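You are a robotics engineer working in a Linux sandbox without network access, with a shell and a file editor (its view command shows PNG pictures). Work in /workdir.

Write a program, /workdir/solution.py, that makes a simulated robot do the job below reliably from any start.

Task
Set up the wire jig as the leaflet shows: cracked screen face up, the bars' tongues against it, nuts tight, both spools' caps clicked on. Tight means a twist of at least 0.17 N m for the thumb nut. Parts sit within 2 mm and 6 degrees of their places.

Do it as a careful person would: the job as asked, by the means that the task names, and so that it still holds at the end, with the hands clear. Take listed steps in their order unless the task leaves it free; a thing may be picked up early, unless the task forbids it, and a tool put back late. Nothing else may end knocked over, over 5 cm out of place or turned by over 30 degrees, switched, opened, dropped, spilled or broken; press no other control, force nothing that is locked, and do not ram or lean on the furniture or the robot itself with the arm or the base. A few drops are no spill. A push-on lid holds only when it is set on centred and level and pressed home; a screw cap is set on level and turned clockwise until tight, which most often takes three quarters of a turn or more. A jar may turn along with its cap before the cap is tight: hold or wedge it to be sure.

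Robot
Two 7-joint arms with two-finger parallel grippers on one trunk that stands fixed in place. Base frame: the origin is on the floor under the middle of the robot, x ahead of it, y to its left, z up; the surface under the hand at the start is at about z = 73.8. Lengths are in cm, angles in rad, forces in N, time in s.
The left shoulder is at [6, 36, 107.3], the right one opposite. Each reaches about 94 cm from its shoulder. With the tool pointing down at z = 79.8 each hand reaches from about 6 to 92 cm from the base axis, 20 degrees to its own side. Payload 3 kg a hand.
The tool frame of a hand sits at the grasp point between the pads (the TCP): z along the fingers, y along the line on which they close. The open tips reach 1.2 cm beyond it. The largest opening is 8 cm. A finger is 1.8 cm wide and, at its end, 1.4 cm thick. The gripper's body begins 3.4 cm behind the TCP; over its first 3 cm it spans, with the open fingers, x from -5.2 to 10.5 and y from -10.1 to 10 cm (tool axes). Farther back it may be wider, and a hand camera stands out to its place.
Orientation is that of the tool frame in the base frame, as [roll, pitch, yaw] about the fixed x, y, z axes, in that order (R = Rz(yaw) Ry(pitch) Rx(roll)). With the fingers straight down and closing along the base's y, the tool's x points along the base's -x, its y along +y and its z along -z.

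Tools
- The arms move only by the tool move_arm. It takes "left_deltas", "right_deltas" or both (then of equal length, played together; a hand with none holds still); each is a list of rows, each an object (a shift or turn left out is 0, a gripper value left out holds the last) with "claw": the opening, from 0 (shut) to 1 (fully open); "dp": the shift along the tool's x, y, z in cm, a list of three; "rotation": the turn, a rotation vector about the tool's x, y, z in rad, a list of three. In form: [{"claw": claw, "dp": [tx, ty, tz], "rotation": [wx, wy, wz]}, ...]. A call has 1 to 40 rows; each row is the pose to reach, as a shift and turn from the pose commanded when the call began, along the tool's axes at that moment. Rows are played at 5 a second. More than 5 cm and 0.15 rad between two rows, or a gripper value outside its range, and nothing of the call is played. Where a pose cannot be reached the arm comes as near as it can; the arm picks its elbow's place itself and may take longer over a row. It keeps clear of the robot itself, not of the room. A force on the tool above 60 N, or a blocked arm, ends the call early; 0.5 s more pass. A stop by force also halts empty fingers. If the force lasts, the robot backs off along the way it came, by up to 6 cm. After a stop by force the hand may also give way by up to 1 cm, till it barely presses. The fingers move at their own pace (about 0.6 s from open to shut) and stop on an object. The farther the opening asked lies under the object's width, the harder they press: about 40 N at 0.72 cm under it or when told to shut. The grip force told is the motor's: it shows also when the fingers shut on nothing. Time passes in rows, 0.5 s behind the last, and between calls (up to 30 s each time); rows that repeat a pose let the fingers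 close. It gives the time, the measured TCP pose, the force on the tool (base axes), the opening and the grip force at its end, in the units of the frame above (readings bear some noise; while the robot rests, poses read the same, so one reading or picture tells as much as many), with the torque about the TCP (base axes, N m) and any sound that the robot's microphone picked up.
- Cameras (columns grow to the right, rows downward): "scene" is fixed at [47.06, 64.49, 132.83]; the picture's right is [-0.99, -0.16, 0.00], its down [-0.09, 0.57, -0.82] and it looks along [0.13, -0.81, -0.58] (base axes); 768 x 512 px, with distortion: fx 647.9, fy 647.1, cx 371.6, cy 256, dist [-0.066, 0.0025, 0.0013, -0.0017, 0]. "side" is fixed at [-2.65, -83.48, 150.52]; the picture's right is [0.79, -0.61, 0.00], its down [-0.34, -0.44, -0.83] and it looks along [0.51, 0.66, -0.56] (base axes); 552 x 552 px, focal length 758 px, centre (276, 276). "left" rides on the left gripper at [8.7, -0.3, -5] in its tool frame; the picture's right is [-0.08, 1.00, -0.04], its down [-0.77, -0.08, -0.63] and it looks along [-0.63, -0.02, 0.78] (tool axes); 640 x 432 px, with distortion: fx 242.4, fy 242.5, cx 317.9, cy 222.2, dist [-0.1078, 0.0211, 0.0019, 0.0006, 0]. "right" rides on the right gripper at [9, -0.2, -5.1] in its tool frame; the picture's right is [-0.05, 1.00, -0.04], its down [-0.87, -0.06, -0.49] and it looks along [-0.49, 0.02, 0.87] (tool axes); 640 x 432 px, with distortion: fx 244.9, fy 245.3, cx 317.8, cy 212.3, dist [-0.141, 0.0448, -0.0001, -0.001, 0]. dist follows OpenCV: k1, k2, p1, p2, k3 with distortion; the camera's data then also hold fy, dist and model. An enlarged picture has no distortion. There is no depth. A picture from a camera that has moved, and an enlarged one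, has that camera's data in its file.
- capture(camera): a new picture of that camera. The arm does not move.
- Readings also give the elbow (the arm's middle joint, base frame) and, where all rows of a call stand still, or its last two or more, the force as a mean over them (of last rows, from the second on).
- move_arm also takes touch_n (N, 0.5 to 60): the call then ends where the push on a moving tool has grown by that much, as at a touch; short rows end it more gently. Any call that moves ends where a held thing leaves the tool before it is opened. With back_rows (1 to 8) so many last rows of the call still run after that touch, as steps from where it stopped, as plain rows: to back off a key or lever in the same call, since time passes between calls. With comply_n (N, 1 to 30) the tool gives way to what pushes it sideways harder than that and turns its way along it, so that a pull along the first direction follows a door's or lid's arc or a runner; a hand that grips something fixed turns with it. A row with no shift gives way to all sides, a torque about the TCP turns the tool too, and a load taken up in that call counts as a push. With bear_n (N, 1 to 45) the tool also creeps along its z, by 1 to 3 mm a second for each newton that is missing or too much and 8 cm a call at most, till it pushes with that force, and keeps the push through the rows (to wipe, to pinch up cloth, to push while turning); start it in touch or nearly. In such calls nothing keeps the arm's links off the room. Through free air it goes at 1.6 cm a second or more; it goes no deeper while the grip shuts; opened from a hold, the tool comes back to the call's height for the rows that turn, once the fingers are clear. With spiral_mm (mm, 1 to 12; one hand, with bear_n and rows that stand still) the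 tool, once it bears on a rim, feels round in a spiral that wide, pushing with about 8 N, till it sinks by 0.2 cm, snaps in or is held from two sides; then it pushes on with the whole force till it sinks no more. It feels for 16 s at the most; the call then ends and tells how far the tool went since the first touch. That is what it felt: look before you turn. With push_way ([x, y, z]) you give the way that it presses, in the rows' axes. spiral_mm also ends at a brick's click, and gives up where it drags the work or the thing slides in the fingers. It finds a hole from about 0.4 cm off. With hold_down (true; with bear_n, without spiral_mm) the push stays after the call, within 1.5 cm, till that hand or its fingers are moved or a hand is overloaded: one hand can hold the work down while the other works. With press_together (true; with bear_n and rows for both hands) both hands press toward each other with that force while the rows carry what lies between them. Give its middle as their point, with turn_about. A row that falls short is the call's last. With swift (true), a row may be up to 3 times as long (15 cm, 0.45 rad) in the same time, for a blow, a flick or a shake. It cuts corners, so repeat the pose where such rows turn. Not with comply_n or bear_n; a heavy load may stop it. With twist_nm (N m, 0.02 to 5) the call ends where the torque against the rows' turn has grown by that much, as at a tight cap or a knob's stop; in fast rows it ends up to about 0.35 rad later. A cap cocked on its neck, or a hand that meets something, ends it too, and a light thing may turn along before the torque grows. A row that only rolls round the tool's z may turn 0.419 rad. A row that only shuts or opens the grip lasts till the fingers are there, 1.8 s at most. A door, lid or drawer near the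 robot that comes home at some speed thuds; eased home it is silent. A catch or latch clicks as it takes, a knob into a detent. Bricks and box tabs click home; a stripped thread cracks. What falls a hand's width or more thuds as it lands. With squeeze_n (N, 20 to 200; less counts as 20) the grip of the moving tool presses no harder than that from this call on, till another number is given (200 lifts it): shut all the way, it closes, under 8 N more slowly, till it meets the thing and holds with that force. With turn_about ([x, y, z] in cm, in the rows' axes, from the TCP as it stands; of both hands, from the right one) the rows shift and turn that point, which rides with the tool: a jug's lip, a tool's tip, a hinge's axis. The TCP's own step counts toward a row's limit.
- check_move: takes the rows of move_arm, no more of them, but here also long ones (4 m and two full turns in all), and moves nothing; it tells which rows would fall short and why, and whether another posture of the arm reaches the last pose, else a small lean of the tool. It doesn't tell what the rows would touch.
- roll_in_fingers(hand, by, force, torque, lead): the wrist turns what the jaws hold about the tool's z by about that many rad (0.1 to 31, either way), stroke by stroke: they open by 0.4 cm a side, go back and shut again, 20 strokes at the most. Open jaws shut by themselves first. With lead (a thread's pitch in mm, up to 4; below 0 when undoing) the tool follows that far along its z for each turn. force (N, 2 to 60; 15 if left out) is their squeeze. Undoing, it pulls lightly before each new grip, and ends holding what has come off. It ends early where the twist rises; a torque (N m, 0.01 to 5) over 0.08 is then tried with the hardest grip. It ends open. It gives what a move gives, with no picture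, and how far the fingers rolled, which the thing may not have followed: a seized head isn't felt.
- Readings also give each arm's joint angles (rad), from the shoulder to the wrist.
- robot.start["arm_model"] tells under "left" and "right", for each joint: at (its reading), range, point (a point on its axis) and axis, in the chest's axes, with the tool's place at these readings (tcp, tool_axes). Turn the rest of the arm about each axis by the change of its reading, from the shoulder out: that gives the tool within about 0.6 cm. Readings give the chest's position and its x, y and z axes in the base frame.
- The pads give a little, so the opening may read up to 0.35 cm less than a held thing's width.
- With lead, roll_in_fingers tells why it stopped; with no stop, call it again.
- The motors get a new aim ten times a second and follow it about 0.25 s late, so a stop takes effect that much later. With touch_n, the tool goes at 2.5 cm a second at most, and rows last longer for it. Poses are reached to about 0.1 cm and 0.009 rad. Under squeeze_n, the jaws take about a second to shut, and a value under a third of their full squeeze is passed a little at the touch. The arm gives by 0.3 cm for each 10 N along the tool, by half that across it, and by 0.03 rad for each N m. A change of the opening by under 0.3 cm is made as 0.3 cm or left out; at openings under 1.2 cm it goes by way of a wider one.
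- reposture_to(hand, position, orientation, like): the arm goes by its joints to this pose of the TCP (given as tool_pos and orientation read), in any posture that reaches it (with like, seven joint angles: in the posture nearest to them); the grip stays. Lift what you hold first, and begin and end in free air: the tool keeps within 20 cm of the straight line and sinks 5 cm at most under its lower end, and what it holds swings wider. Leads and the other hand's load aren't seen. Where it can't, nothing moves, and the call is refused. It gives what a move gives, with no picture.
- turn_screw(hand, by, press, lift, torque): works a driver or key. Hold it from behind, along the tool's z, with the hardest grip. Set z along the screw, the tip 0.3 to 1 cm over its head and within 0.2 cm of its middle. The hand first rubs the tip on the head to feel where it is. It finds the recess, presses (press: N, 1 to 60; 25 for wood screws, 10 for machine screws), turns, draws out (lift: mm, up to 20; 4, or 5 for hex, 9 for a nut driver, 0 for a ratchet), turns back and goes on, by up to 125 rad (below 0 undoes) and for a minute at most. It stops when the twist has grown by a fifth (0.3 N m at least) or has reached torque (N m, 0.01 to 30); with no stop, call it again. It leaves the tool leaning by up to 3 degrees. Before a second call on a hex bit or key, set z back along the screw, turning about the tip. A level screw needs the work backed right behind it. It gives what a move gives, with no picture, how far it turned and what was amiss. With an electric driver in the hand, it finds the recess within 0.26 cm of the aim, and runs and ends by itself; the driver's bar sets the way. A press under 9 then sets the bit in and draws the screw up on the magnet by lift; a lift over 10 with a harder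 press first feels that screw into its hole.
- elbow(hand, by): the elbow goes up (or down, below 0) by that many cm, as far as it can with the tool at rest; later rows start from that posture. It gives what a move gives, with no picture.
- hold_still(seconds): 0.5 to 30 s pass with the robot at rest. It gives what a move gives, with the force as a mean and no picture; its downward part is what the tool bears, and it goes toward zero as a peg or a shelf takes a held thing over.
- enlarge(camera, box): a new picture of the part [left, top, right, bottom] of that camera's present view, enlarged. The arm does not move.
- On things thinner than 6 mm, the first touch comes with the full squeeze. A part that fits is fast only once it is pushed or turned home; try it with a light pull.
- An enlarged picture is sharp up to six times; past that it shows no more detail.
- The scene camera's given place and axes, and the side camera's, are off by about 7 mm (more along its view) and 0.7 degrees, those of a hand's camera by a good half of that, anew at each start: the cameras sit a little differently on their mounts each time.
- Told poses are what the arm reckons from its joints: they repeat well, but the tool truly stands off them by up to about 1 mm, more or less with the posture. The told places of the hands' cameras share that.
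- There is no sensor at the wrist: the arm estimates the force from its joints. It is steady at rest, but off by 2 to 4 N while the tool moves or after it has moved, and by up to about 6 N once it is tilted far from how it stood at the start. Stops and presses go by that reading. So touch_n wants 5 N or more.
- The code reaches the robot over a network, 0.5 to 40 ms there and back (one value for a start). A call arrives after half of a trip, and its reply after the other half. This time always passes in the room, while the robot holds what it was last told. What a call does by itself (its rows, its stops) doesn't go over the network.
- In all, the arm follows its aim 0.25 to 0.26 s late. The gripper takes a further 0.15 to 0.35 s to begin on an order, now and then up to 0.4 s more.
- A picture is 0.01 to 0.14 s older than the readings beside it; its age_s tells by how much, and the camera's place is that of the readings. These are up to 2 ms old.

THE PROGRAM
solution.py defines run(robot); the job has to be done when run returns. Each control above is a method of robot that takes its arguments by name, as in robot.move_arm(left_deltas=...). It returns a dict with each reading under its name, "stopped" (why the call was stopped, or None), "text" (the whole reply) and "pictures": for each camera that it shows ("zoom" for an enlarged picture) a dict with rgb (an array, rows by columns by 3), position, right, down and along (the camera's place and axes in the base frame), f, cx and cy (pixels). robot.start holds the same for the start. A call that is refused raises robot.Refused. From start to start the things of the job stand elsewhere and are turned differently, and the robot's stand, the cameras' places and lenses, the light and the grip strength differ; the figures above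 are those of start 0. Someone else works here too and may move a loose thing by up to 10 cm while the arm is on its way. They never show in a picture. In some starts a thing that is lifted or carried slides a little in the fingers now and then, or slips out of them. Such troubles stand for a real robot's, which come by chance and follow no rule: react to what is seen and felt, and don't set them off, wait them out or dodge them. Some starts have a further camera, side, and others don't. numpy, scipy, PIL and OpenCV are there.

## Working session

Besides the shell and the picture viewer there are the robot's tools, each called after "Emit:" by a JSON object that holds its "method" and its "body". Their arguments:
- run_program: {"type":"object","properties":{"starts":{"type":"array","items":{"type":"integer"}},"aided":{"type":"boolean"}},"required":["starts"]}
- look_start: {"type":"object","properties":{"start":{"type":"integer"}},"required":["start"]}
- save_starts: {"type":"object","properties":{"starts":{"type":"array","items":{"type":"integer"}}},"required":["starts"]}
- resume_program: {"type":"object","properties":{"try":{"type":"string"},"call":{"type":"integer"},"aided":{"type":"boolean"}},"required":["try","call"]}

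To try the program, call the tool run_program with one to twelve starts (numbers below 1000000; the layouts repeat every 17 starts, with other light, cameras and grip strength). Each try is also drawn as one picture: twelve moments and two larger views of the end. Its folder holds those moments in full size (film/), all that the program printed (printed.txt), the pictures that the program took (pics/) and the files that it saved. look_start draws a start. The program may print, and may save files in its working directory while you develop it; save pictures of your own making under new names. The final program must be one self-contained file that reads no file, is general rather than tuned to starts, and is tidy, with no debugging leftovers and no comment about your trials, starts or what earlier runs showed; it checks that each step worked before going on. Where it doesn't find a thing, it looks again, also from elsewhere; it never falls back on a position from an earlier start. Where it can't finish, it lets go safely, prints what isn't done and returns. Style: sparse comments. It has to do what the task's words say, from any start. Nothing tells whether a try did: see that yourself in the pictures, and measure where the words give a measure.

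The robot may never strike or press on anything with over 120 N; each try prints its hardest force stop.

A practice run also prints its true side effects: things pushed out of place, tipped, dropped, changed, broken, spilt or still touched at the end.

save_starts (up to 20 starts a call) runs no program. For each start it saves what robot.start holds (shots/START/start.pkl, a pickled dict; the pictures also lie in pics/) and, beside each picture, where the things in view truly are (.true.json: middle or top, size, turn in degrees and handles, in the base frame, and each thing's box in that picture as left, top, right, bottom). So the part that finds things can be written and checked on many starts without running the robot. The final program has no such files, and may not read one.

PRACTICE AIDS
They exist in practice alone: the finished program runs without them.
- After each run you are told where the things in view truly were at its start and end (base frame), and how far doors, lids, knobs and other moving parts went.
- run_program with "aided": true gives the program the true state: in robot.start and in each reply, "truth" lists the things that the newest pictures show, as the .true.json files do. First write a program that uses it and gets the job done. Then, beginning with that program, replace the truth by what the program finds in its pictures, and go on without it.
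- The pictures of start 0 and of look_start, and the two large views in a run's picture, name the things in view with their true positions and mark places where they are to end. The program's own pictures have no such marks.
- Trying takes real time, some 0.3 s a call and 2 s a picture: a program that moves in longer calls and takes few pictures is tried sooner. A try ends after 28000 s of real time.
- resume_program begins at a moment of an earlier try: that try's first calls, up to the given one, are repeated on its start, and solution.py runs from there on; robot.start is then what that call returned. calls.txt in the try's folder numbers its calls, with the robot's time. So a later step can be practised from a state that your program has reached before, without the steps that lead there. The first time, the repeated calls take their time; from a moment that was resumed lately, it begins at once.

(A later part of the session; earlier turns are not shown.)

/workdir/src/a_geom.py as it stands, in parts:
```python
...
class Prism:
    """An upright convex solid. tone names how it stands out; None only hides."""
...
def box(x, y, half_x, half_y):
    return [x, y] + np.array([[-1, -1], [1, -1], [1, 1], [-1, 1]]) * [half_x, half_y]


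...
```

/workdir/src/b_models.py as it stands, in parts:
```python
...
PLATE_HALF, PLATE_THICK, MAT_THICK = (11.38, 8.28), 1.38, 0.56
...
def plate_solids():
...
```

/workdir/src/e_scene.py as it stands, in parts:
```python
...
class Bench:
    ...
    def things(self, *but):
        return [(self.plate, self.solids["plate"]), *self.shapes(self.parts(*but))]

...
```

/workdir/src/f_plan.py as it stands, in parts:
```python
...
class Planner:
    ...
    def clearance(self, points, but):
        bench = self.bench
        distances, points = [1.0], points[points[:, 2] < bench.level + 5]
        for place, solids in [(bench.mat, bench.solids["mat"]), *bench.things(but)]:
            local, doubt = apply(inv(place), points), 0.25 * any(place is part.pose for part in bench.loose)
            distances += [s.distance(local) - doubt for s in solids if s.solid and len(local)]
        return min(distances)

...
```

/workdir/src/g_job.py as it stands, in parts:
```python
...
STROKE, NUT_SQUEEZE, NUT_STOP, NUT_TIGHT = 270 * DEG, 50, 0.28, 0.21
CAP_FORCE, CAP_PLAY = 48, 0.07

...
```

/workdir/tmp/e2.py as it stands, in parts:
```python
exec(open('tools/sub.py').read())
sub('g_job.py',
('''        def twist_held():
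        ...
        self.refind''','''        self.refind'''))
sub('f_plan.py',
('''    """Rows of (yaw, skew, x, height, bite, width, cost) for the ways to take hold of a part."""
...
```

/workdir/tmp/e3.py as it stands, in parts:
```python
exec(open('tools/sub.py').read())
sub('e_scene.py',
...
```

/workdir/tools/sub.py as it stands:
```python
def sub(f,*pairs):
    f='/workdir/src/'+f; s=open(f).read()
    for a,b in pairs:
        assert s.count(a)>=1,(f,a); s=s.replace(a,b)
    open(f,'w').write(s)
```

```bash
cd /workdir; cat src/a_geom.py src/b_models.py src/d_arm.py
```

```text
"""Sets up the wire jig: screen, four bars, four nuts, two spools, two caps.

Lengths are in cm. A pose is a 4 x 4 matrix. Things are located by fitting the
edges of simple solid models to enlarged pictures of the hand cameras.
"""
from collections import namedtuple
from contextlib import suppress
from itertools import cycle

import cv2
import numpy as np
from scipy.ndimage import gaussian_filter1d
from scipy.spatial.transform import Rotation

UP = np.array([0.0, 0.0, 1.0])
DOWN = np.diag([-1.0, 1.0, -1.0])
DEG = np.pi / 180
norm = np.linalg.norm
inv = np.linalg.inv


# ---------------------------------------------------------------- geometry

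def rot(vector):
    return cv2.Rodrigues(np.array(vector, float))[0]


def rotvec(matrix):
    return Rotation.from_matrix(matrix[:3, :3]).as_rotvec()


def pose(position=(0, 0, 0), axes=np.eye(3)):
    T = np.eye(4)
    T[:3, :3], T[:3, 3] = axes, position
    return T


def flat(position, yaw=0.0):
    return pose(position, rot([0, 0, yaw]))


def shifted(T, shift):
    return pose(shift) @ T


def nudged(T, change):
    return pose(T[:3, 3] + change[:3], rot(change[3:6]) @ T[:3, :3])


def apply(T, points):
    return np.asarray(points, float) @ T[:3, :3].T + T[:3, 3]


def unit(v):
    return v / np.maximum(norm(v, axis=-1, keepdims=True), 1e-9)


def wrap(angle, around=0.0, period=2 * np.pi):
    return around + (angle - around + period / 2) % period - period / 2


def levelled(T):
    return flat(T[:3, 3], yaw_of(T))


def yaw_of(T):
    return np.arctan2(T[1, 0], T[0, 0])


def slope_of(T):
    return np.arccos(np.clip(T[2, 2], -1, 1))


def swing(a, b):
    """The shortest rotation vector that takes direction a to b."""
    axis = np.cross(a, b)
    return unit(axis) * np.arctan2(norm(axis), np.dot(a, b))


def tool_axes(yaw, pitch=0.0):
    """Fingers down, turned by yaw and pitched about the line on which they close."""
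    return rot([0, 0, yaw]) @ DOWN @ rot([0, pitch, 0])


def yaw_and_lean(T):
    lean = swing(-UP, T[:3, 2])
    return yaw_of(rot(-lean) @ T[:3, :3] @ DOWN), lean


class Prism:
    """An upright convex solid. tone names how it stands out; None only hides."""

    halo = 0.04

    def __init__(self, outline, low, high, tone=None, creases=False):
        outline = np.asarray(outline, float)
        n = len(outline)
        self.face, self.tone, self.creases, self.solid = outline, tone, creases, high > low
        self.corners = np.vstack([np.c_[outline, np.full(n, z)] for z in (low, high)])
        run = np.roll(outline, -1, 0) - outline
        sides = unit(np.c_[run[:, 1], -run[:, 0], np.zeros(n)])
        self.normals = np.vstack([sides, -UP, UP])
        self.offsets = np.r_[(sides[:, :2] * outline).sum(1), -low, high]

    def scaled(self, scale, shift=0.0):
        corners = self.corners * scale + shift
        return Prism(corners[:len(corners) // 2, :2], corners[0, 2], corners[-1, 2], self.tone, self.creases)

    def distance(self, points):
        return (points @ self.normals.T - self.offsets).max(1).min()

    def edges(self, eye):
        """Rows of (corner, corner, is on the outline) for the edges that face the eye."""
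        facing = self.normals @ eye > self.offsets
        side, bottom, top = facing[:-2], facing[-2], facing[-1]
        n = len(side)
        i = np.arange(n)
        j = (i + 1) % n
        if not self.solid:
            groups = [(i, j, i < n, 1)]
        else:
            groups = [(i + n, j + n, side != top, 1), (i, j, side != bottom, 1),
                      (i, i + n, side != np.roll(side, 1), 1),
                      (i + n, j + n, side & top & self.creases, 0), (i, j, side & bottom & self.creases, 0)]
        return np.vstack([np.c_[a[m], b[m], np.full(m.sum(), rim)] for a, b, m, rim in groups])

    def hides(self, points, eye, margin):
        start = points @ self.normals.T - self.offsets
        start[:, :-2] -= margin
        start[:, -2:] += 1e-3
        rate = (eye - points) @ self.normals.T
        t = -start / np.where(np.abs(rate) < 1e-9, 1e-9, rate)
        enters = np.where(rate < 0, t, 0).max(1).clip(0)
        return enters < np.where(rate >= 0, t, 1).min(1)


def lattice(xs, ys, zs):
    return np.array(np.meshgrid(xs, ys, zs)).reshape(3, -1).T


def box(x, y, half_x, half_y):
    return [x, y] + np.array([[-1, -1], [1, -1], [1, 1], [-1, 1]]) * [half_x, half_y]


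def divided(outline, pieces):
    return np.hstack(np.linspace(outline, np.roll(outline, -1, 0), pieces, endpoint=False)).reshape(-1, 2)


def patch(T, half_x, half_y):
    return apply(T, np.c_[box(0, 0, half_x, half_y), np.zeros(4)])


def disc(x, y, radius, sides=32):
    a = np.arange(sides) * 2 * np.pi / sides
    return np.c_[x + radius * np.cos(a), y + radius * np.sin(a)]


def rounded(half_x, half_y, radius):
    arc = np.linspace(np.pi, 1.5 * np.pi, 6)
    return np.vstack([c + radius * np.c_[np.cos(arc + k * np.pi / 2), np.sin(arc + k * np.pi / 2)]
                      for k, c in enumerate(box(0, 0, half_x - radius, half_y - radius))])


# ---------------------------------------------------------------- the things
# Sizes are nominal; the common scale of the kit is measured at each start.
# The plate's frame lies on its top face, x to the robot's right, y away from it.

STUD_X, STUD_Y, SPINDLE_Y = 8.932, 2.232, 6.013
PLATE_HALF, PLATE_THICK, MAT_THICK = (11.38, 8.28), 1.38, 0.56
PAD_HALF, PAD_TOP, COLLAR_TOP, STUD_TOP, SPINDLE_TOP = (5.728, 2.234), 0.37, 0.29, 2.5, 2.56
CAP_SEAT = 1.56
MAT_MIDDLE, MAT_HALF = (0.0, -6.1), (30.0, 15.5)
RISER_Y, RISER_HALF, RISER_HEIGHT = -15.3, (4.3, 2.1), 0.72
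BAR_TAIL, BAR_STEP, BAR_TIP, BAR_HALF = 1.725, 1.525, 2.845, 0.67


def plate_solids():
    solids = [Prism(divided(box(0, 0, PLATE_HALF[0] - 0.02, PLATE_HALF[1] - 0.02), 4), 0, 0, "any"),
              Prism(box(0, 0, *PLATE_HALF), -PLATE_THICK, -0.01),
              Prism(box(0, 0, *PAD_HALF), 0, PAD_TOP, "red", True)]
    for b in (-1, 1):
        solids += [Prism(disc(0, b * SPINDLE_Y, 0.87), 0, COLLAR_TOP, "dark"),
                   Prism(disc(0, b * SPINDLE_Y, 0.366, 16), COLLAR_TOP, SPINDLE_TOP - 0.1, "any")]
        for a in (-1, 1):
            solids += [Prism(box(a * 4.66, b * 2.959, 0.465, 0.089), 0, 0.505, "dark"),
                       Prism(disc(a * STUD_X, b * STUD_Y, 0.281, 16), 0, STUD_TOP - 0.1, "any")]
            solids += [Prism(box(a * 9.709, b * STUD_Y + rib, 0.751, 0.09), 0, 0.215, "dark")
                       for rib in (-0.825, 0.825)]
    return solids


def bore(radius, *heights, tone="dark"):
    return [Prism(disc(0, 0, radius, 20), z, z, tone) for z in heights]


SOLIDS = {
    "plate": plate_solids(),
    "mat": [Prism(box(*MAT_MIDDLE, *MAT_HALF), -MAT_THICK, 0), Prism(box(0, 0, 99, 99), -9, -MAT_THICK),
            Prism(box(0, RISER_Y, *RISER_HALF), 0, RISER_HEIGHT)],
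    "screen": [Prism(rounded(6.016, 2.816, 0.59), 0.26, 0.26, "any"),
               Prism(rounded(6.016, 2.816, 0.59), 0, 0.25),
               Prism(box(0, 0, 4.424, 2.457), 0.26, 0.26, "dark"),
               Prism(box(-5.172, 0, 0.066, 0.578), 0.26, 0.26, "dark")],
    "bar": [Prism(box((BAR_STEP - BAR_TAIL) / 2, 0, (BAR_STEP + BAR_TAIL) / 2, BAR_HALF), 0, 0.95, "blue", True),
            Prism(box((BAR_TIP + BAR_STEP) / 2, 0, (BAR_TIP - BAR_STEP) / 2, BAR_HALF), 0, 0.51, "blue", True),
            *bore(0.355, 0, 0.95)],
    "nut": [Prism(disc(0, 0, 1.218, 24)[1::2], 0.385, 1.36, "brass", True),
            Prism(disc(0, 0, 0.56, 20), 0, 0.385, "any", True),
            *bore(0.319, 0, 1.36)],
    "spool": [Prism(disc(0, 0, 2.04), 1.07, 1.26, "any", True),
              Prism(disc(0, 0, 2.04), 0, 0.19, "any"),
              Prism(disc(0, 0, 1.85), 0.19, 1.07),
              *bore(0.408, 0, 1.26, tone="any")],
    "cap": [Prism(disc(0, 0, 0.776), 0, 1.353, "red", True),
            Prism(disc(0, 0, 0.57), 1.353, 1.55),
            Prism(disc(0, 0, 0.583), 1.553, 1.553, "any"),
            *bore(0.39, 0)],
}

RED, BRASS, BLUE = (-35, 28), (29, 72), (185, 255)

# waist: height at which it is gripped; bite: how far the fingertips go below that; flats: turn between grips;
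# symmetry: turn that looks alike; proud: how high it may stand over its seat before it is fastened.
Kind = namedtuple("Kind", "name hues width height radius waist bite flats symmetry squeeze proud")
SCREEN = Kind("screen", None, 5.63, 0.26, 6.5, 0.13, 0.25, 180, 360, 20, 0.0)
BAR = Kind("bar", BLUE, 1.34, 0.95, 2.9, 0.475, 0.115, 180, 360, 40, 0.0)
NUT = Kind("nut", BRASS, 2.353, 1.36, 1.22, 0.85, 0.4, 30, 30, 30, 0.8)
SPOOL = Kind("spool", BRASS, 4.08, 1.26, 2.04, 0.63, 0.48, 15, 15, 30, 0.0)
CAP = Kind("cap", RED, 1.55, 1.55, 0.78, 0.75, 0.3, 15, 15, 20, 0.17)
KINDS = (SCREEN, BAR, NUT, SPOOL, CAP)
SURE, TUMBLED = 0.6, 35 * DEG


class Part:
    """score is the share of its edges that were seen; below SURE it is only a hint of where to look."""

    def __init__(self, kind, place, score=1.0):
        self.kind, self.pose, self.score = kind, place, score

    @property
    def middle(self):
        return apply(self.pose, middle_of(self.kind))

    def turned_toward(self, place):
        """The same part, in the one of its poses that look alike which is nearest to the given one."""
        T = self.pose
        if self.kind is SPOOL and T[2, 2] < 0:
            T = T @ pose(SPOOL.height * UP, DOWN)
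        T = T if slope_of(T) > 5 * DEG else levelled(T)
        options = [T @ flat((0, 0, 0), turn * DEG) for turn in range(0, 360, self.kind.symmetry)]
        return Part(self.kind, min(options, key=lambda option: norm(option - place)), self.score)


def middle_of(kind):
    return np.array([(BAR_TIP - BAR_TAIL) / 2 * (kind is BAR), 0, kind.height / 2])


def best_of(parts):
    return max(parts, key=lambda part: part.score)


class Seat:
    """Where a part belongs, in the plate's frame; lead_in is the post's length above it."""

    def __init__(self, kind, label, position, yaw, top, scale):
        self.kind, self.label = kind, f"{label} {kind.name}"
        self.pose = flat(scale * np.array(position), yaw)
        self.lead_in = scale * (top - position[2])
        self.filled = self.done = False


def seats_in_order(scale):
    studs = [(f"{row} {end}", a * STUD_X, b * STUD_Y) for end, a in (("left", -1), ("right", 1))
             for row, b in (("far", 1), ("near", -1))]
    spindles = [("far", SPINDLE_Y), ("near", -SPINDLE_Y)]
    seats = [(SCREEN, "cracked", (0, 0, PAD_TOP), 0, 0.6)]
    seats += [(BAR, label, (x, y, 0), np.pi * (x > 0), STUD_TOP) for label, x, y in studs]
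    seats += [(NUT, label, (x, y, BAR.height), 0, STUD_TOP) for label, x, y in studs]
    seats += [(SPOOL, label, (0, y, COLLAR_TOP), 0, SPINDLE_TOP) for label, y in spindles]
    seats += [(CAP, label, (0, y, CAP_SEAT), 0, SPINDLE_TOP) for label, y in spindles]
    return [Seat(*seat, scale) for seat in seats]


# ---------------------------------------------------------------- the arms

TIP, FINGER_HALF, FINGER_THICK, FULL_GAP = 1.24, 0.9, 1.4, 8.0
WRIST_BACK, WRIST_ASIDE, ARM_LENGTH = 20.7, 8.8, 71.9
ROLL_RANGE = 2.86
UPRIGHT = [0.0, -0.5, 0.0, 2.6, 0.0, 1.05, 0.0]


class Trouble(Exception):
    """A step did not go as it should."""


def finger_solids(gap):
    solids = []
    for side in (-1, 1):
        solids += [Prism(box(0, side * (gap + FINGER_THICK) / 2, FINGER_HALF, FINGER_THICK / 2), -0.7, TIP),
                   Prism(box(0, side * (gap / 2 + 1.6), 1.05, 1.0), -3.4, -0.7)]
    return solids


FINGER_POINTS = np.vstack([lattice(np.linspace(-0.6, 0.6, 4), np.linspace(0, FINGER_THICK, 5), [TIP]),
                           lattice(np.linspace(-0.9, 0.9, 5), np.linspace(0, FINGER_THICK, 5), [0.9, 0.2, -0.5]),
                           lattice(np.linspace(-1, 1, 5), [1.0, 1.5, 1.9], [-1.4]),
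                           lattice(np.linspace(-1, 1, 5), [1.5, 2.0, 2.5], [-2.3])])
BODY_POINTS = np.vstack([lattice(np.linspace(-2, 2, 7), np.linspace(-10.2, 10.2, 35), [-3.4]),
                         lattice([-3.2, 3.2], np.linspace(-10.4, 10.4, 9), [-7, -10]),
                         lattice(np.linspace(-5.3, -2.6, 5), np.linspace(-1.8, 1.8, 7), [-4.0]),
                         lattice(np.linspace(7.5, 11.5, 7), np.linspace(-2, 2, 7), [-4.3]),
                         lattice([-6, 6], [-6, 6], [-13, -20, -27])])


def hand_points(gap):
    finger = FINGER_POINTS + [0, gap / 2, 0]
    return np.vstack([finger, finger * [1, -1, 1], BODY_POINTS])


class Arm:
    def __init__(self, robot, readings, hand):
        self.robot, self.readings, self.hand = robot, readings, hand
        self.side = 1 if hand == "left" else -1
        self.shoulder = np.array([6.0, 36.0 * self.side, 0.0]) + readings["chest position"]
        self.offset = np.zeros(3)
        self.lens = robot.start.get("pictures", {}).get(hand) or robot.capture(camera=hand)["pictures"][hand]
        self.mount = inv(self.tool) @ camera_pose(self.lens)
        self.camera_error, self.white = np.eye(4), np.ones(3, np.float32)
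        self.aim, self.moved, self.sounds = self.tool, False, ""

    @property
    def tool(self):
        axes = Rotation.from_euler("xyz", self.readings[self.hand + "_orientation"]).as_matrix()
        return pose(self.offset + self.readings[self.hand + "_tool_pos"], axes)

    @property
    def gap(self):
        return self.readings[self.hand + "_finger_gap"]

    @property
    def grips_something(self):
        return self.gap > 0.4 and self.readings[self.hand + "_gripper_force"] > 5

    @property
    def force(self):
        return np.array(self.readings[self.hand + "_ft_force"])

    @property
    def twist(self):
        return self.readings[self.hand + "_torque"][2]

    @property
    def joints(self):
        return np.array(self.readings[self.hand + "_joint angles"])

    @property
    def wrist(self):
        """The last joint's angle from the middle of its range, counter-clockwise from above."""
        return self.side * (self.joints[6] + np.pi / 4)

    def bearing(self, position):
        x, y = position[:2] - self.shoulder[:2]
        return np.arctan2(y, x)

    def easy_yaw(self, position):
        """The tool's yaw with the last joint in the middle of its range."""
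        return self.bearing(position) - self.side * np.pi / 4

    def roll(self, T):
        return wrap(yaw_and_lean(T)[0] - self.easy_yaw(T[:3, 3]))

    def slack(self, T):
        """How much farther the arm could stretch at this pose."""
        v = T[:3, 3] - WRIST_BACK * T[:3, 2] - self.shoulder
        along = v @ T[:3, 2]
        return ARM_LENGTH - np.hypot(along, np.sqrt(v @ v - along ** 2) - WRIST_ASIDE)

    def within_reach(self, T, slack=1.5):
        while self.slack(T) < slack:
            T = shifted(T, 0.5 * unit((self.shoulder - T[:3, 3]) * [1, 1, 0]))
        return T

    def call(self, control, **arguments):
        try:
            reply = getattr(self.robot, control)(**arguments)
        except self.robot.Refused as refusal:
            raise Trouble(f"{control} was refused: {refusal}") from refusal
        self.readings.update(reply)
        self.moved = control != "hold_still"
        self.sounds += str(reply.get("heard", ""))
        return reply

    def play(self, poses, gap=None, **options):
        """Runs through the poses, one a row; gap is one opening or one for each row."""
        gaps = gap if isinstance(gap, list) else [gap] * len(poses)
        for first in range(0, len(poses), 40):
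            rows = []
            for T, opening in zip(poses[first:first + 40], gaps[first:]):
                change = inv(self.aim) @ T
                rows.append({"dp": change[:3, 3].tolist(), "rotation": rotvec(change).tolist()})
                if opening is not None:
                    rows[-1]["claw"] = float(np.clip(opening / FULL_GAP, 0, 1))
            reply = self.call("move_arm", **{self.hand + "_deltas": rows}, **options)
            self.aim = T
            if reply["stopped"] or "out of reach" in reply["text"]:
                self.aim = self.tool
                return False
        return True

    def path(self, goals, step=4.0, turn=0.14):
        """Rows through the goals that keep the last joint inside its range."""
        position = self.aim[:3, 3]
        yaw, lean = yaw_and_lean(self.aim)
        yaw = wrap(yaw, self.easy_yaw(position) + self.wrist)
        state, poses = np.r_[position, lean, yaw], []
        for goal in goals:
            yaw, lean = yaw_and_lean(goal)
            change = np.r_[goal[:3, 3], lean, wrap(yaw, self.easy_yaw(goal[:3, 3]))] - state
            count = int(max(norm(change[:3]) / step, (norm(change[3:6]) + abs(change[6])) / turn)) + 1
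            for _ in range(count):
                state = state + change / count
                poses.append(pose(state[:3], rot(state[3:6]) @ tool_axes(state[6])))
        return poses

    def move(self, *goals, gap=None, step=4.0):
        """A move through free air."""
        if not self.play(self.path(goals, step), gap):
            raise Trouble(f"the {self.hand} arm did not get through ({self.readings['stopped'] or 'out of reach'})")
        miss = self.miss(self.aim)
        self.aim = nudged(self.aim, miss * (0.4 if norm(miss[:3]) < 0.2 else 1))

    def rise(self, height):
        self.move(self.within_reach(shifted(self.aim, max(0, height - self.aim[2, 3]) * UP), 0.3))

    def park(self):
        goal = pose([40, 48 * self.side, 108], DOWN)
        if norm(self.miss(goal)[:3]) > 3:
            with suppress(Trouble):
                self.rise(102)
            self.move(goal)

    def straighten(self):
        """Brings the elbow back up if it has wandered to the side."""
        if np.abs(self.joints[[0, 2]]).max() > 1.2:
            self.park()
            self.call("reposture_to", hand=self.hand, position=self.readings[self.hand + "_tool_pos"],
                      orientation=self.readings[self.hand + "_orientation"], like=UPRIGHT)
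            self.aim = self.tool

    def feel(self, goal, force=8.0, step=0.2, via=()):
        """Goes down to the goal or to a touch; returns how far above the goal the tool stopped."""
        if not self.play(self.path([*via, goal], step), touch_n=force) and norm(self.miss(goal)[:2]) < 0.2:
            self.aim = shifted(goal, self.miss(goal)[2] * UP)
        return self.miss(goal)[2]

    def straddle(self, goal, gap):
        """Lowers the open fingers round a thing; the force reading may stop that once for nothing."""
        self.move(shifted(goal, 2 * UP), gap=gap)
        if all(self.feel(goal, 8, 0.4) > 0.25 for _ in range(2)):
            raise Trouble("the fingers met something on their way down")

    def spiral(self):
        """Feels round under a light push until the held part sinks onto its post."""
        self.play([self.aim] * 2, bear_n=8, spiral_mm=3, push_way=(-self.aim[2, :3]).tolist())
        self.aim = self.tool

    def spin(self, position, angle, pace=0.4, **options):
        """Rolls the tool there, clockwise as seen from the wrist; returns False if that was stopped."""
        start, turns = pose(position, self.aim[:3, :3]), np.linspace(0, angle, int(abs(angle) / pace) + 2)
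        return self.play([start @ flat((0, 0, 0), turn) for turn in turns], **options)

    def set_gap(self, gap, **options):
        self.play([self.aim] * 2, gap, **options)

    def miss(self, goal):
        return np.r_[self.tool[:3, 3] - goal[:3, 3], rotvec(self.tool @ inv(goal))]

    def look(self, points):
        """An enlarged picture that takes in these points, as far as the camera sees them."""
        if self.moved:
            self.call("hold_still", seconds=0.5)
        lens = self.lens
        size = np.array(np.shape(lens["rgb"])[1::-1])
        local = apply(inv(self.tool @ self.mount @ self.camera_error), points)
        xy = (local[:, :2] / np.maximum(local[:, 2:], 1)).clip(-1.5, 1.5)
        r2 = (xy ** 2).sum(1, keepdims=True).clip(0, 2)
        k1, k2 = lens.get("dist", (0, 0))[:2]
        pixels = (xy * (1 + k1 * r2 + k2 * r2 ** 2) * lens["f"] + [lens["cx"], lens["cy"]]).clip(0, size)
        half = np.maximum(np.ptp(pixels, axis=0), size / 6) / 2
        middle = ((pixels.min(0) + pixels.max(0)) / 2).clip(half, size - half)
        window = [int(round(v)) for v in (*(middle - half), *(middle + half))]
        return Shot(self.robot.enlarge(camera=self.hand, box=window)["pictures"]["zoom"], self)
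```

```bash
cd /workdir; cat src/e_scene.py; cat tmp/t6.py; cat tmp/t9.py; cat tools/lib.py; ls -t tmp | head -10
```

```text
# ---------------------------------------------------------------- what is known of the bench

# Shifts and turns under which an upright part looks much the same from above.
LOOK_ALIKES = {SCREEN: [(0, 0), (0, 180)], NUT: [(0, 0), (0, 15)],
               BAR: [(x, turn) for x in (-1.2, 0, 1.2) for turn in (0, 180)]}

# Rolls, pitches and yaws from which the fit of a tumbled part is begun.
TUMBLES = {SCREEN: (range(-30, 31, 15), (-15, 0, 15), (0, 180)),
           BAR: (range(0, 360, 45), (-25, 0, 25), (0, 180)),
           NUT: (range(30, 181, 30), 0, range(0, 360, 45)),
           SPOOL: (range(25, 91, 30), 0, range(0, 360, 45)),
           CAP: (range(30, 181, 30), 0, range(0, 360, 45))}


class Bench:
    """The plate, the seats and the loose parts, as last seen."""

    def __init__(self, plate, scale):
        self.plate, self.level, self.scale = plate, plate[2, 3], scale
        self.mat = shifted(plate, -PLATE_THICK * scale * UP)
        self.solids = {name: [s.scaled(scale) for s in solids] for name, solids in SOLIDS.items()}
        self.seats, self.loose = seats_in_order(scale), []

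    def place_of(self, seat):
        return self.plate @ seat.pose

    def to_do(self):
        return [seat for seat in self.seats if not seat.done]

    def is_held_down(self, seat):
        return any(s.kind.proud and s.filled and np.allclose(s.pose[:2, 3], seat.pose[:2, 3]) for s in self.seats)

    def wanted(self, kind):
        return sum(s.kind is kind and not s.filled for s in self.seats)

    def loose_ones(self, kind, least_score=SURE):
        return [part for part in self.loose if part.kind is kind and part.score >= least_score]

    def parts(self, *but):
        seated = [Part(s.kind, self.place_of(s)) for s in self.seats if s.filled and s not in but]
        return seated + [part for part in self.loose if part.score >= SURE and part not in but]

    def shapes(self, parts):
        return [(part.pose, self.solids[part.kind.name]) for part in parts]

    def things(self, *but):
        return [(self.plate, self.solids["plate"]), *self.shapes(self.parts(*but))]

    def hull(self, kind):
        return np.vstack([s.corners for s in self.solids[kind.name]])

    def corners(self, kind, place, margin):
        return apply(place, lattice(*np.c_[self.hull(kind).min(0) - margin, self.hull(kind).max(0) + margin]))

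    def same(self, part, other):
        solids = [s for s in self.solids[part.kind.name] if s.solid]
        middles = apply(inv(other.pose) @ part.pose, [s.corners.mean(0) for s in solids])
        middles[:, 2] += (solids[0].corners[:, 2].mean() - middles[:, 2]).clip(-2, 2)
        return part.kind is other.kind and min(s.distance(middles) for s in solids) < 0.2

    def levels(self, position, margin):
        """The heights of what a part near this position may be lying on."""
        def over(frame, middle, half, margin):
            return (np.abs(apply(inv(frame), position)[:2] / self.scale - middle) < np.add(half, margin)).all()

        on_plate, on_mat = (self.plate, (0, 0), PLATE_HALF), (self.mat, MAT_MIDDLE, MAT_HALF)
        options = [(0, over(*on_mat, margin) and not over(*on_plate, -margin)),
                   (-MAT_THICK, not over(*on_mat, -margin)),
                   (RISER_HEIGHT, over(self.mat, (0, RISER_Y), RISER_HALF, margin)),
                   (PLATE_THICK, over(*on_plate, margin)),
                   (PLATE_THICK + PAD_TOP + SCREEN.height * self.seats[0].filled,
                    over(self.plate, (0, 0), PAD_HALF, margin + 0.6))]
        return [self.mat[2, 3] + self.scale * level for level, possible in options if possible]

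    def match(self, shot, kind, guess, blockers, spread):
        return Part(kind, *fit(self.solids[kind.name], guess, shot, spread, (0.4, 0.4, 0.2, 0.1, 0.06), blockers))

    # ---- the plate and its seats

    def locate_plate(self, shot, held=()):
        """Renews the plate's pose, which may have shifted a little or turned along with a nut."""
        spools = [s for s in self.seats if s.kind is SPOOL and s.done]
        solids = self.solids["plate"] + [s.scaled(1, seat.pose[:3, 3]) for seat in spools for s in self.solids["spool"]]
        blockers, pivot = self.shapes([*self.parts(*spools), *held]), shot.tool[:3, 3]
        last = shifted(self.plate, (self.level - self.plate[2, 3]) * UP)
        guesses = [shifted(last, shift) for shift in lattice([0, -0.3, 0.3], [0, -0.3, 0.3], 0)]
        guesses += [flat(pivot, -turn * DEG) @ shifted(last, -pivot) for turn in (2, 4, 7, 10)]
        best, best_score = None, 0.45
        for guess in guesses:
            plate, score = fit(solids, guess, shot, (0.3, 0.3, 0.08, 0.002, 0.002, 0.02),
                               (0.3, 0.15, 0.08, 0.06, 0.06), blockers)
            if score > best_score:
                best, best_score = plate, score
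            if best_score > 0.7:
                break
        if best is None:
            raise Trouble("the plate is no longer where it lay")
        self.plate = levelled(best)

    def measure_seated(self, shot, seat):
        """The part that best fits the shot at this seat, fastened or not."""
        kind = seat.kind
        play = 0.3 if kind is SCREEN else 0.05
        spread = (play, play, 0.2, 0.03, 0.03, 0.1 if kind.symmetry > 15 else 1e-3)
        guesses = [self.place_of(seat) @ flat((0, 0, height), turn * DEG)
                   for height in set(np.linspace(0, kind.proud, 4)) for turn in ((0, 10, 20) if kind is NUT else [0])]
        return best_of(self.match(shot, kind, guess, self.things(seat, *self.loose), spread) for guess in guesses)

    def is_seated(self, part, seat):
        kind, off = seat.kind, inv(self.place_of(seat)) @ part.pose
        askew = max(slope_of(off), abs(yaw_of(off)) * (kind.symmetry == 360)) / DEG
        shift, turn = (0.3, 12) if kind.proud else (0.12 if kind is SCREEN and self.wanted(BAR) else 0.18, 4.5)
        return bool(part.kind is kind and part.score > 0.45 and norm(off[:2, 3]) < shift and askew < turn
                    and -0.25 < off[2, 3] < kind.proud + 0.16)

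    def measure_held(self, shot, held):
        """The part in the hand, which may have slid or swung between the fingers."""
        solids, place, axes = self.solids[held.kind.name], shot.tool @ held.pose, shot.tool[:3, :3]
        reaches = (0.4, 0.2, 0.1, 0.05, 0.05)
        parts = [Part(held.kind, *fit(solids, place, shot, (0.3, 0.1, 0.05, 0.02, 0.05, 0.03), reaches, (), axes))]
        for slide in lattice([-0.4, 0, 0.4], 0, [0, 0.4]) if parts[0].score < 0.85 else ():
            guess = shifted(place, axes @ slide)
            T, score = fit(solids, guess, shot, (0.4, 0.1, 0.4, 0.04, 0.3, 0.04), (0.4, *reaches), (), axes)
            parts.append(Part(held.kind, T, score - 0.05))
        if best_of(parts).score < 0.5:
            raise Trouble(f"the {held.kind.name} is not seen in the hand")
        return best_of(parts)

    # ---- loose parts

    def has_colour(self, shot, kind, place):
        def colours(points):
            return shot.colours(shot.pixels(apply(place, points))[None]) / shot.white

        if kind is SCREEN:
            bezel, display = (colours(self.scale * lattice([-x, x], [-1.5, 1.5], kind.height)) for x in (5.2, 3.8))
            return bezel.mean() > max(70, display.mean() - 5)
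        corners = self.solids[kind.name][0].corners
        rgb = colours(0.6 * corners + 0.4 * corners.mean(0))
        if kind is SPOOL:
            grey = ~hued(rgb, (0, 360), 0.3) | hued(rgb, BRASS, 0) & (slope_of(place) > 0.3)
            return grey.mean() > 0.7 and np.median(rgb) < 170
        if kind in (NUT, CAP) and slope_of(place) < TUMBLED and place[2, 3] < self.level + 0.6:
            top = np.c_[np.vstack([(0, 0), disc(0, 0, 0.52, 8)]), np.full(9, self.scale * kind.height)]
            middle, *ring = np.ptp(colours(top)[0], axis=1)
            if (middle < 0.7 * np.median(ring)) != (kind is NUT):
                return False
        glare = (rgb * shot.white)[..., :2].min(-1) > 225
        return (hued(rgb, kind.hues, 0.25) | glare & (kind is NUT)).mean() > 0.5

    def measure(self, shot, kind, guess, blockers, spread=None):
        """The part near the guess, fitted to the shot; without a spread it is taken to stand on a face."""
        if spread is None:
            tilt = 0.12 if len(self.levels(guess[:3, 3], 0.6 * kind.radius)) > 1 else 0.02
            spread = (0.5, 0.5, 0.04 + tilt, tilt, tilt, 0.2 if kind.symmetry > 15 else 1e-3)
        part = self.match(shot, kind, guess, blockers, spread)
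        sunken = part.middle[2] - kind.height / 2 < max(self.levels(part.middle, 0.3)) - 0.4
        part.score = (part.score - 0.1 * sunken) * self.has_colour(shot, kind, part.pose)
        return part

    def faces(self, shot, kind, area, half):
        """Where the shot shows something like the part's top face."""
        height = kind.height * self.scale
        shapes = [s.face for s in self.solids[kind.name] if s.tone and s.corners[-1, 2] > height - 0.25]
        angles = {SCREEN: np.arange(0, 180, 3), BAR: np.arange(0, 360, 10)}.get(kind, np.zeros(1)) * DEG
        top = TopView(shot, shifted(area, (height + RISER_HEIGHT * (kind is SCREEN)) * UP),
                      np.add(half, kind.radius), 0.2 if kind is SCREEN else 0.1)
        spots = [s for s in top.outlines(shapes, angles, 0.15 if kind is SCREEN else 0.25)
                 if self.has_colour(shot, kind, shifted(s, -height * UP))]
        return spots[:3 if kind is SCREEN else 8]

    def stains(self, shot, kind, area, half, but=None):
        """Where the shot shows the part's colour and no known thing accounts for it."""
        if not kind.hues:
            return []
        known = self.shapes(part for part in self.parts(but) if part.kind.hues == kind.hues)
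        known += [(self.plate, [s for s in self.solids["plate"] if s.tone == "red" and self.wanted(SCREEN)])]
        return TopView(shot, shifted(area, 0.7 * UP), np.add(half, kind.radius), 0.1).blobs(kind.hues, known)

    def upright_poses(self, shot, kind, spot):
        height = kind.height * self.scale
        for level in self.levels(spot[:3, 3], 1.0):
            place = flat(shot.at_height(spot[:3, 3], level + height) - height * UP, yaw_of(spot))
            yield from (place @ flat((x, 0, 0), turn * DEG) for x, turn in LOOK_ALIKES.get(kind, [(0, 0)]))

    def tumbled_poses(self, shot, kind, spot, angles):
        levels = self.levels(spot[:3, 3], kind.radius / 2)
        for level in sorted({min(levels), max(levels)}):
            middle = flat(shot.at_height(spot[:3, 3], level + 0.9), yaw_of(spot))
            for axes in Rotation.from_euler("xyz", lattice(*angles), degrees=True).as_matrix():
                yield middle @ pose(-axes @ middle_of(kind), axes)

    def settled(self, shot, kind, place):
        """The pose on the same line of sight in which the part lies flat on the nearest support."""
        middle, up = apply(place, middle_of(kind)), place[2, :3]
        on_a_face = kind is BAR or abs(up[2]) > 0.7
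        axes = place[:3, :3] @ rot(swing(up * (np.abs(up) == np.abs(up).max() if on_a_face else [1, 1, 0]), up))
        lowest = middle[2] + ((self.hull(kind) - middle_of(kind)) @ axes[2]).min()
        drop = min((lowest - level for level in self.levels(middle, kind.radius)), key=abs)
        return pose(shot.at_height(middle, middle[2] - drop) - axes @ middle_of(kind), axes)

    def scan(self, views):
        """Renews the loose parts from shots, each with the area of the mat's plane that it shows."""
        self.loose, found = [], []
        for kind in filter(self.wanted, KINDS):
            for shot, area, half in views:
                parts = [self.measure(shot, kind, guess, self.things()[:1])
                         for spot in self.faces(shot, kind, area, half)
                         for guess in self.upright_poses(shot, kind, spot)]
                found += [p for p in parts if shot.inside(shot.pixels(self.corners(kind, p.pose, 0)), -15).all()]
        self.admit(part for part in found if part.score > 0.5)
        hints = [Part(kind, next(self.tumbled_poses(shot, kind, spot, (0, 0, 0))), 0.5 - norm(spot - self.plate) / 300)
                 for kind in KINDS if len(self.loose_ones(kind)) < self.wanted(kind)
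                 for shot, area, half in views for spot in self.stains(shot, kind, area, half)]
        self.admit(part for part in found + hints if part.score > 0.3)

    def admit(self, parts):
        for part in sorted(parts, key=lambda p: -p.score):
            spare = len(self.loose_ones(part.kind, 0)) - self.wanted(part.kind)
            if len(self.loose_ones(part.kind)) < self.wanted(part.kind) and spare < 3:
                if not any(self.same(part, other) for other in self.parts() + self.loose):
                    self.loose.append(part)

    def examine(self, shot, part, doubt):
        """The part as a near shot shows it, upright or tumbled, within doubt of where it was thought to be."""
        kind, blockers = part.kind, self.things(part)
        area, half = flat([*part.middle[:2], self.mat[2, 3]]), (doubt, doubt)
        faces = self.faces(shot, kind, area, half)
        guesses = [part.pose, *(T for spot in faces for T in self.upright_poses(shot, kind, spot))]
        standing = [self.measure(shot, kind, guess, blockers) for guess in guesses]
        spots = self.stains(shot, kind, area, half, part)[:2] + faces[:2 * (kind in (SCREEN, SPOOL))]
        guesses = [part.pose, *(T for spot in spots for T in self.tumbled_poses(shot, kind, spot, TUMBLES[kind]))]
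        for _ in range(2):
            tumbled = [self.measure(shot, kind, guess, blockers, (1, 1, 1, 0.4, 0.4, 0.4)) for guess in guesses]
            guesses = [p.pose for p in sorted(tumbled, key=lambda p: -p.score)[:6]]
        resting = [self.measure(shot, kind, self.settled(shot, kind, guess), blockers, (1, 1, 0.05, 0.03, 0.03, 0.4))
                   for guess in guesses]
        seen = standing + [Part(kind, p.pose, p.score - handicap)
                           for parts, handicap in ((resting, 0.06), (tumbled, 0.14)) for p in parts]
        seen = [p for p in seen if p.score >= SURE and norm((p.middle - part.middle)[:2]) < doubt + 1
                and not any(self.same(p, other) for other in self.parts(part))]
        return best_of(seen).turned_toward(part.pose) if seen else Part(kind, part.pose, 0.0)
exec(open('tools/lib.py').read())
def show(p):
    if p.cost==np.inf: return 'none'
    return f"{p.cost:.1f} {p.arm.hand} w{p.grip.width:.1f} pitch {np.arctan2(p.grip.pose[2,0],-p.grip.pose[2,2])/DEG:.0f} lean {180-slope_of(p.part.pose@p.grip.pose)/DEG:.0f}->{180-slope_of(p.target@p.grip.pose)/DEG:.0f} slope {slope_of(p.target)/DEG:.0f} slack {p.arm.slack(p.part.pose@p.grip.pose):.1f}"
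def both(j,part,seat,tag):
    t=time.time(); a=j.planner.to_seat(part,seat); t1=time.time(); b=j.planner.by_way_of_mat(part,seat)
    print(tag,'| direct',show(a),f'{t1-t:.1f}s','| detour',show(b),f'{time.time()-t1:.1f}s')
j=load_job('022_start14',181); b=j.bench
both(j,b.loose_ones(BAR)[0],b.to_do()[0],'far bar')
j=load_job('020_start0',54); b=j.bench
for kind,i in ((SCREEN,0),(BAR,1),(NUT,5),(SPOOL,9),(CAP,11)):
    part=b.loose_ones(kind)[0]; T=part.pose
    for ang in ((0,0),(90,0),(180,0),(0,90))[:1 if kind is SCREEN else 4 if kind is BAR else 2 if kind is SPOOL else 3]:
        R=T[:3,:3]@rot([ang[0]*DEG,-ang[1]*DEG,0]); part.pose=pose([*T[:2,3],T[2,3]-(b.hull(kind)@R[2]).min()],R)
        both(j,part,b.seats[i],f'{kind.name} {ang}')
    part.pose=T
for run,n in (('020_start0',441),('020_start1',267),('022_start6',155),('022_start6',277),('022_start12',249)):
    j=load_job(run,n-1); s=shot_of(j.shots[n]); p=j.bench.measure_held(s,j.held); d=inv(s.tool)@p.pose
    print(run,n,round(p.score,2),(d-j.held.pose)[:3,3],rotvec(d@inv(j.held.pose))/DEG)
j=load_job('029_start16',385); b=j.bench; part=b.loose_ones(BAR,0)[0]; q=b.examine(shot_of(j.shots[386]),part,4); part.pose,part.score=q.pose,q.score
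both(j,part,b.to_do()[0],'side bar')
j=load_job('029_start16',103); b=j.bench
for part in b.loose_ones(BAR): both(j,part,b.to_do()[0],str(part.middle))
exec(open('tools/lib.py').read())
for run,n in (('031_start3405',714),('031_start3403',545),('031_start3400',530),('031_start3401',301)):
    j=load_job(run,n); b=j.bench; seat=b.to_do()[0]
    for part in b.loose_ones(seat.kind):
        t=time.time(); p=j.planner.to_seat(part,seat)
        tip=apply(p.grip.pose,FINGER_POINTS)[:,2].min()
        print(run,seat.label,part.pose[:3,3],f'mat {b.mat[2,3]:.2f} cost {p.cost:.1f} tip {tip:.2f} pitch {np.arctan2(p.grip.pose[2,0],-p.grip.pose[2,2])/DEG:.0f} {time.time()-t:.1f}s')
import glob,pickle,sys,time,re
for f in sorted(glob.glob('/workdir/src/[a-w]_*.py')): exec(compile(open(f).read(),f,'exec'))
def shot_of(l):
    s=Shot.__new__(Shot); s.__dict__.update(l['shot']); s.rgb=s.rgb.astype('f4'); s.fingers=finger_solids(l['gap']); return s
def tile(ims,name,cols=2,w=640):
    ims=[cv2.resize(i,(w,w*435//640),interpolation=cv2.INTER_AREA) for i in ims]
    while len(ims)%cols: ims.append(ims[0]*0)
    cv2.imwrite(name,np.vstack([np.hstack(ims[i:i+cols]) for i in range(0,len(ims),cols)]))
def bgr(s): return np.ascontiguousarray(s.rgb[...,::-1].astype('u1'))
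def overlay(im,s,solids,T,col=(0,255,0),blockers=()):
    e=Edges(solids,T,s,.05,blockers)
    for q in s.pixels(apply(T,e.points)): cv2.circle(im,tuple(np.round(q*16).astype(int)),6,col,-1,cv2.LINE_AA,4)
_C={}
def load_job(run,n,start=None):
    run=glob.glob(f'/workdir/runs/*{run}')[0]
    if run not in _C:
        _C.clear(); _C[run]=(pickle.load(open(run+'/state.pkl','rb')),{l['n']:l for l in pickle.load(open(run+'/log.pkl','rb'))[0]})
    st,shots=_C[run]; s=st[max(k for k in st if k<=n)]
    r=type('R',(),dict(start=pickle.load(open('/workdir/shots/0/start.pkl','rb'))))(); j=Job(r); K={k.name:k for k in KINDS}
    b=j.bench=Bench(s['plate'],s['scale']); b.mat=s['mat']; b.level=b.mat[2,3]+PLATE_THICK*b.scale; j.planner=Planner(b,j.arms)
    for seat,f in zip(b.seats,s['seats']): seat.filled,seat.done=f
    b.loose=[Part(K[k],*p) for k,*p in s['loose']]; j.held=s['held'] and Part(K[s['held'][0]],s['held'][1])
    for a,d in zip(j.arms,s['arms']): a.__dict__.update(d)
    j.shots=shots
    return j
np.set_printoptions(suppress=True,linewidth=200,precision=3)
def detail(b,s,kind,T,blockers=(),z=2,txt=''):
    im=bgr(s); e=Edges(b.solids[kind.name],T,s,.06,blockers); ok=np.abs(e.misses(inv(s.camera)@T))<e.reach/2
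    c=s.pixels(Part(kind,T).middle[None])[0]; im=cv2.resize(im,None,fx=z,fy=z)
    for u,w,o in zip(s.pixels(apply(T,e.points)),e.weight,ok): cv2.circle(im,tuple(np.round(((u+.5)*z-.5)*16).astype(int)),16,(0,255,0) if o and w>.5 else (0,0,255) if w>.5 else (255,0,255),-1,cv2.LINE_AA,4)
    im=cv2.getRectSubPix(im,(560,380),tuple(map(float,c*z))); cv2.putText(im,txt,(5,22),0,.8,(0,0,255),2); return im
a.png
t10.py
t9.py
e3.py
t6.py
t1.py
e2.py
t8.py
e1.py
t7.py
```

```bash
cd /workdir; mkdir -p old/v7; cp src/*.py old/v7/; python tmp/t6.py > tmp/before6.txt 2>&1; python - <<'E'
exec(open('tools/sub.py').read())
sub('b_models.py',('''    "plate": plate_solids(),
''','''    "plate": plate_solids(),
    "berth": [Prism(box(0, 0, *np.add(PLATE_HALF, 0.22)), -PLATE_THICK, -0.01)],
'''))
sub('f_plan.py',('''        for place, solids in [(bench.mat, bench.solids["mat"]), *bench.things(but)]:
''','''        ground = [(bench.mat, bench.solids["mat"]), (bench.plate, bench.solids["berth"])]
        for place, solids in ground + bench.things(but):
'''))
sub('g_job.py',('CAP_FORCE, CAP_PLAY = 48, 0.07','CAP_FORCE, CAP_PLAY = 51, 0.07'))
E
python tmp/t6.py > tmp/after6.txt 2>&1; cat tmp/after6.txt; diff <(sed 's/[0-9.]*s//g' tmp/before6.txt) <(sed 's/[0-9.]*s//g' tmp/after6.txt); cat tmp/t10.py
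```

```text
far bar | direct none 0.0s | detour 12.4 left w2.1 pitch 44 lean 34->44 slope 0 slack 2.7 8.7s
screen (0, 0) | direct 0.9 right w5.7 pitch 0 lean 0->0 slope 0 slack 19.4 0.2s | detour 0.9 right w5.7 pitch 0 lean 0->0 slope 0 slack 19.4 1.9s
bar (0, 0) | direct 1.6 left w1.3 pitch 0 lean 0->0 slope 0 slack 8.2 0.5s | detour 2.4 left w1.3 pitch 0 lean 0->0 slope 0 slack 8.2 10.0s
bar (90, 0) | direct none 0.0s | detour 25.0 left w4.6 pitch 74 lean 16->44 slope 30 slack 12.5 9.5s
bar (180, 0) | direct none 0.0s | detour 68.7 left w4.6 pitch 164 lean 16->44 slope 120 slack 12.3 9.3s
bar (0, 90) | direct none 0.3s | detour 17.0 left w1.3 pitch 66 lean 24->44 slope 22 slack 2.4 15.2s
nut (0, 0) | direct 1.2 right w2.4 pitch -8 lean 8->8 slope 0 slack 12.7 0.5s | detour 0.5 right w2.4 pitch 0 lean 0->0 slope 0 slack 10.2 1.7s
nut (90, 0) | direct none 0.0s | detour 17.3 right w2.4 pitch -50 lean 40->28 slope 22 slack 19.5 2.0s
nut (180, 0) | direct none 0.3s | detour 60.0 right w2.4 pitch -136 lean 44->28 slope 108 slack 17.2 2.1s
spool (0, 0) | direct 1.3 right w4.1 pitch 0 lean 0->0 slope 0 slack 23.6 1.1s | detour 3.3 left w4.1 pitch 0 lean 0->0 slope 0 slack 6.5 2.6s
spool (90, 0) | direct none 0.2s | detour 14.9 left w4.1 pitch 62 lean 28->44 slope 18 slack 13.4 3.6s
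cap (0, 0) | direct 0.2 right w1.6 pitch 0 lean 0->0 slope 0 slack 34.0 2.0s | detour 0.5 left w1.6 pitch 0 lean 0->0 slope 0 slack 9.0 4.1s
cap (90, 0) | direct none 0.3s | detour 14.3 left w1.6 pitch -46 lean 44->28 slope 18 slack 16.3 4.3s
cap (180, 0) | direct none 1.0s | detour 59.1 right w1.6 pitch -136 lean 44->28 slope 108 slack 27.2 5.0s
020_start0 441 0.86 [-0.06  -0.     0.254] [-0.171 -0.269  0.006]
020_start1 267 0.89 [0.004 0.027 0.218] [ 0.122  0.285 -1.82 ]
022_start6 155 0.83 [0.108 0.032 0.237] [ 0.029 -3.14  -0.125]
022_start6 277 0.9 [0.207 0.026 0.08 ] [0.431 5.079 0.481]
022_start12 249 0.76 [-0.159 -0.079  0.153] [-0.504  0.829 -0.199]
side bar | direct none 0.1s | detour 21.8 left w4.6 pitch 66 lean 24->44 slope 22 slack 11.1 10.5s
[72.921 22.553 75.183] | direct 5.6 left w1.3 pitch 16 lean 16->16 slope 0 slack 13.3 0.3s | detour 2.7 left w1.3 pitch 0 lean 0->0 slope 0 slack 11.4 9.5s
[65.769 21.942 75.181] | direct 3.2 left w1.3 pitch 0 lean 0->0 slope 0 slack 17.9 0.5s | detour 4.3 left w1.3 pitch 0 lean 0->0 slope 0 slack 17.9 9.8s
[63.53  17.745 75.189] | direct 35.3 left w4.6 pitch 24 lean 24->24 slope 0 slack 24.8 0.5s | detour 2.7 left w1.3 pitch 0 lean 0->0 slope 0 slack 19.1 9.7s
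exec(open('tools/lib.py').read())
ims=[]
for run,n,a,gap in (('035_start5107',107,1,2.24),('035_start5107',145,1,2.24),('035_start5107',687,0,4.9)):
    j=load_job(run,n); b=j.bench; arm=j.arms[a]; T=arm.aim
    P=apply(inv(b.plate)@T,hand_points(gap)[:-len(BODY_POINTS)])
    low=P[P[:,2]<P[:,2].min()+1.2]
    d=np.maximum(np.abs(low[:,0])-PLATE_HALF[0]*b.scale,np.abs(low[:,1])-PLATE_HALF[1]*b.scale)
    print(n,T[:3,3],'lowest',P[:,2].min(),'plate dist',d.min(),low[d.argmin()],'yaw rel',(yaw_and_lean(T)[0]-yaw_of(b.plate))/DEG)
    k=max(m for m in j.shots if m<=n); s=shot_of(j.shots[k]); im=bgr(s)
    for q in s.pixels(apply(b.plate,low[low[:,2]<low[:,2].min()+0.5])): cv2.circle(im,tuple(np.round(q).astype(int)),2,(0,0,255),-1)
    overlay(im,s,b.solids['plate'],b.plate); ims.append(im)
tile(ims,'tmp/a.png',2)
```

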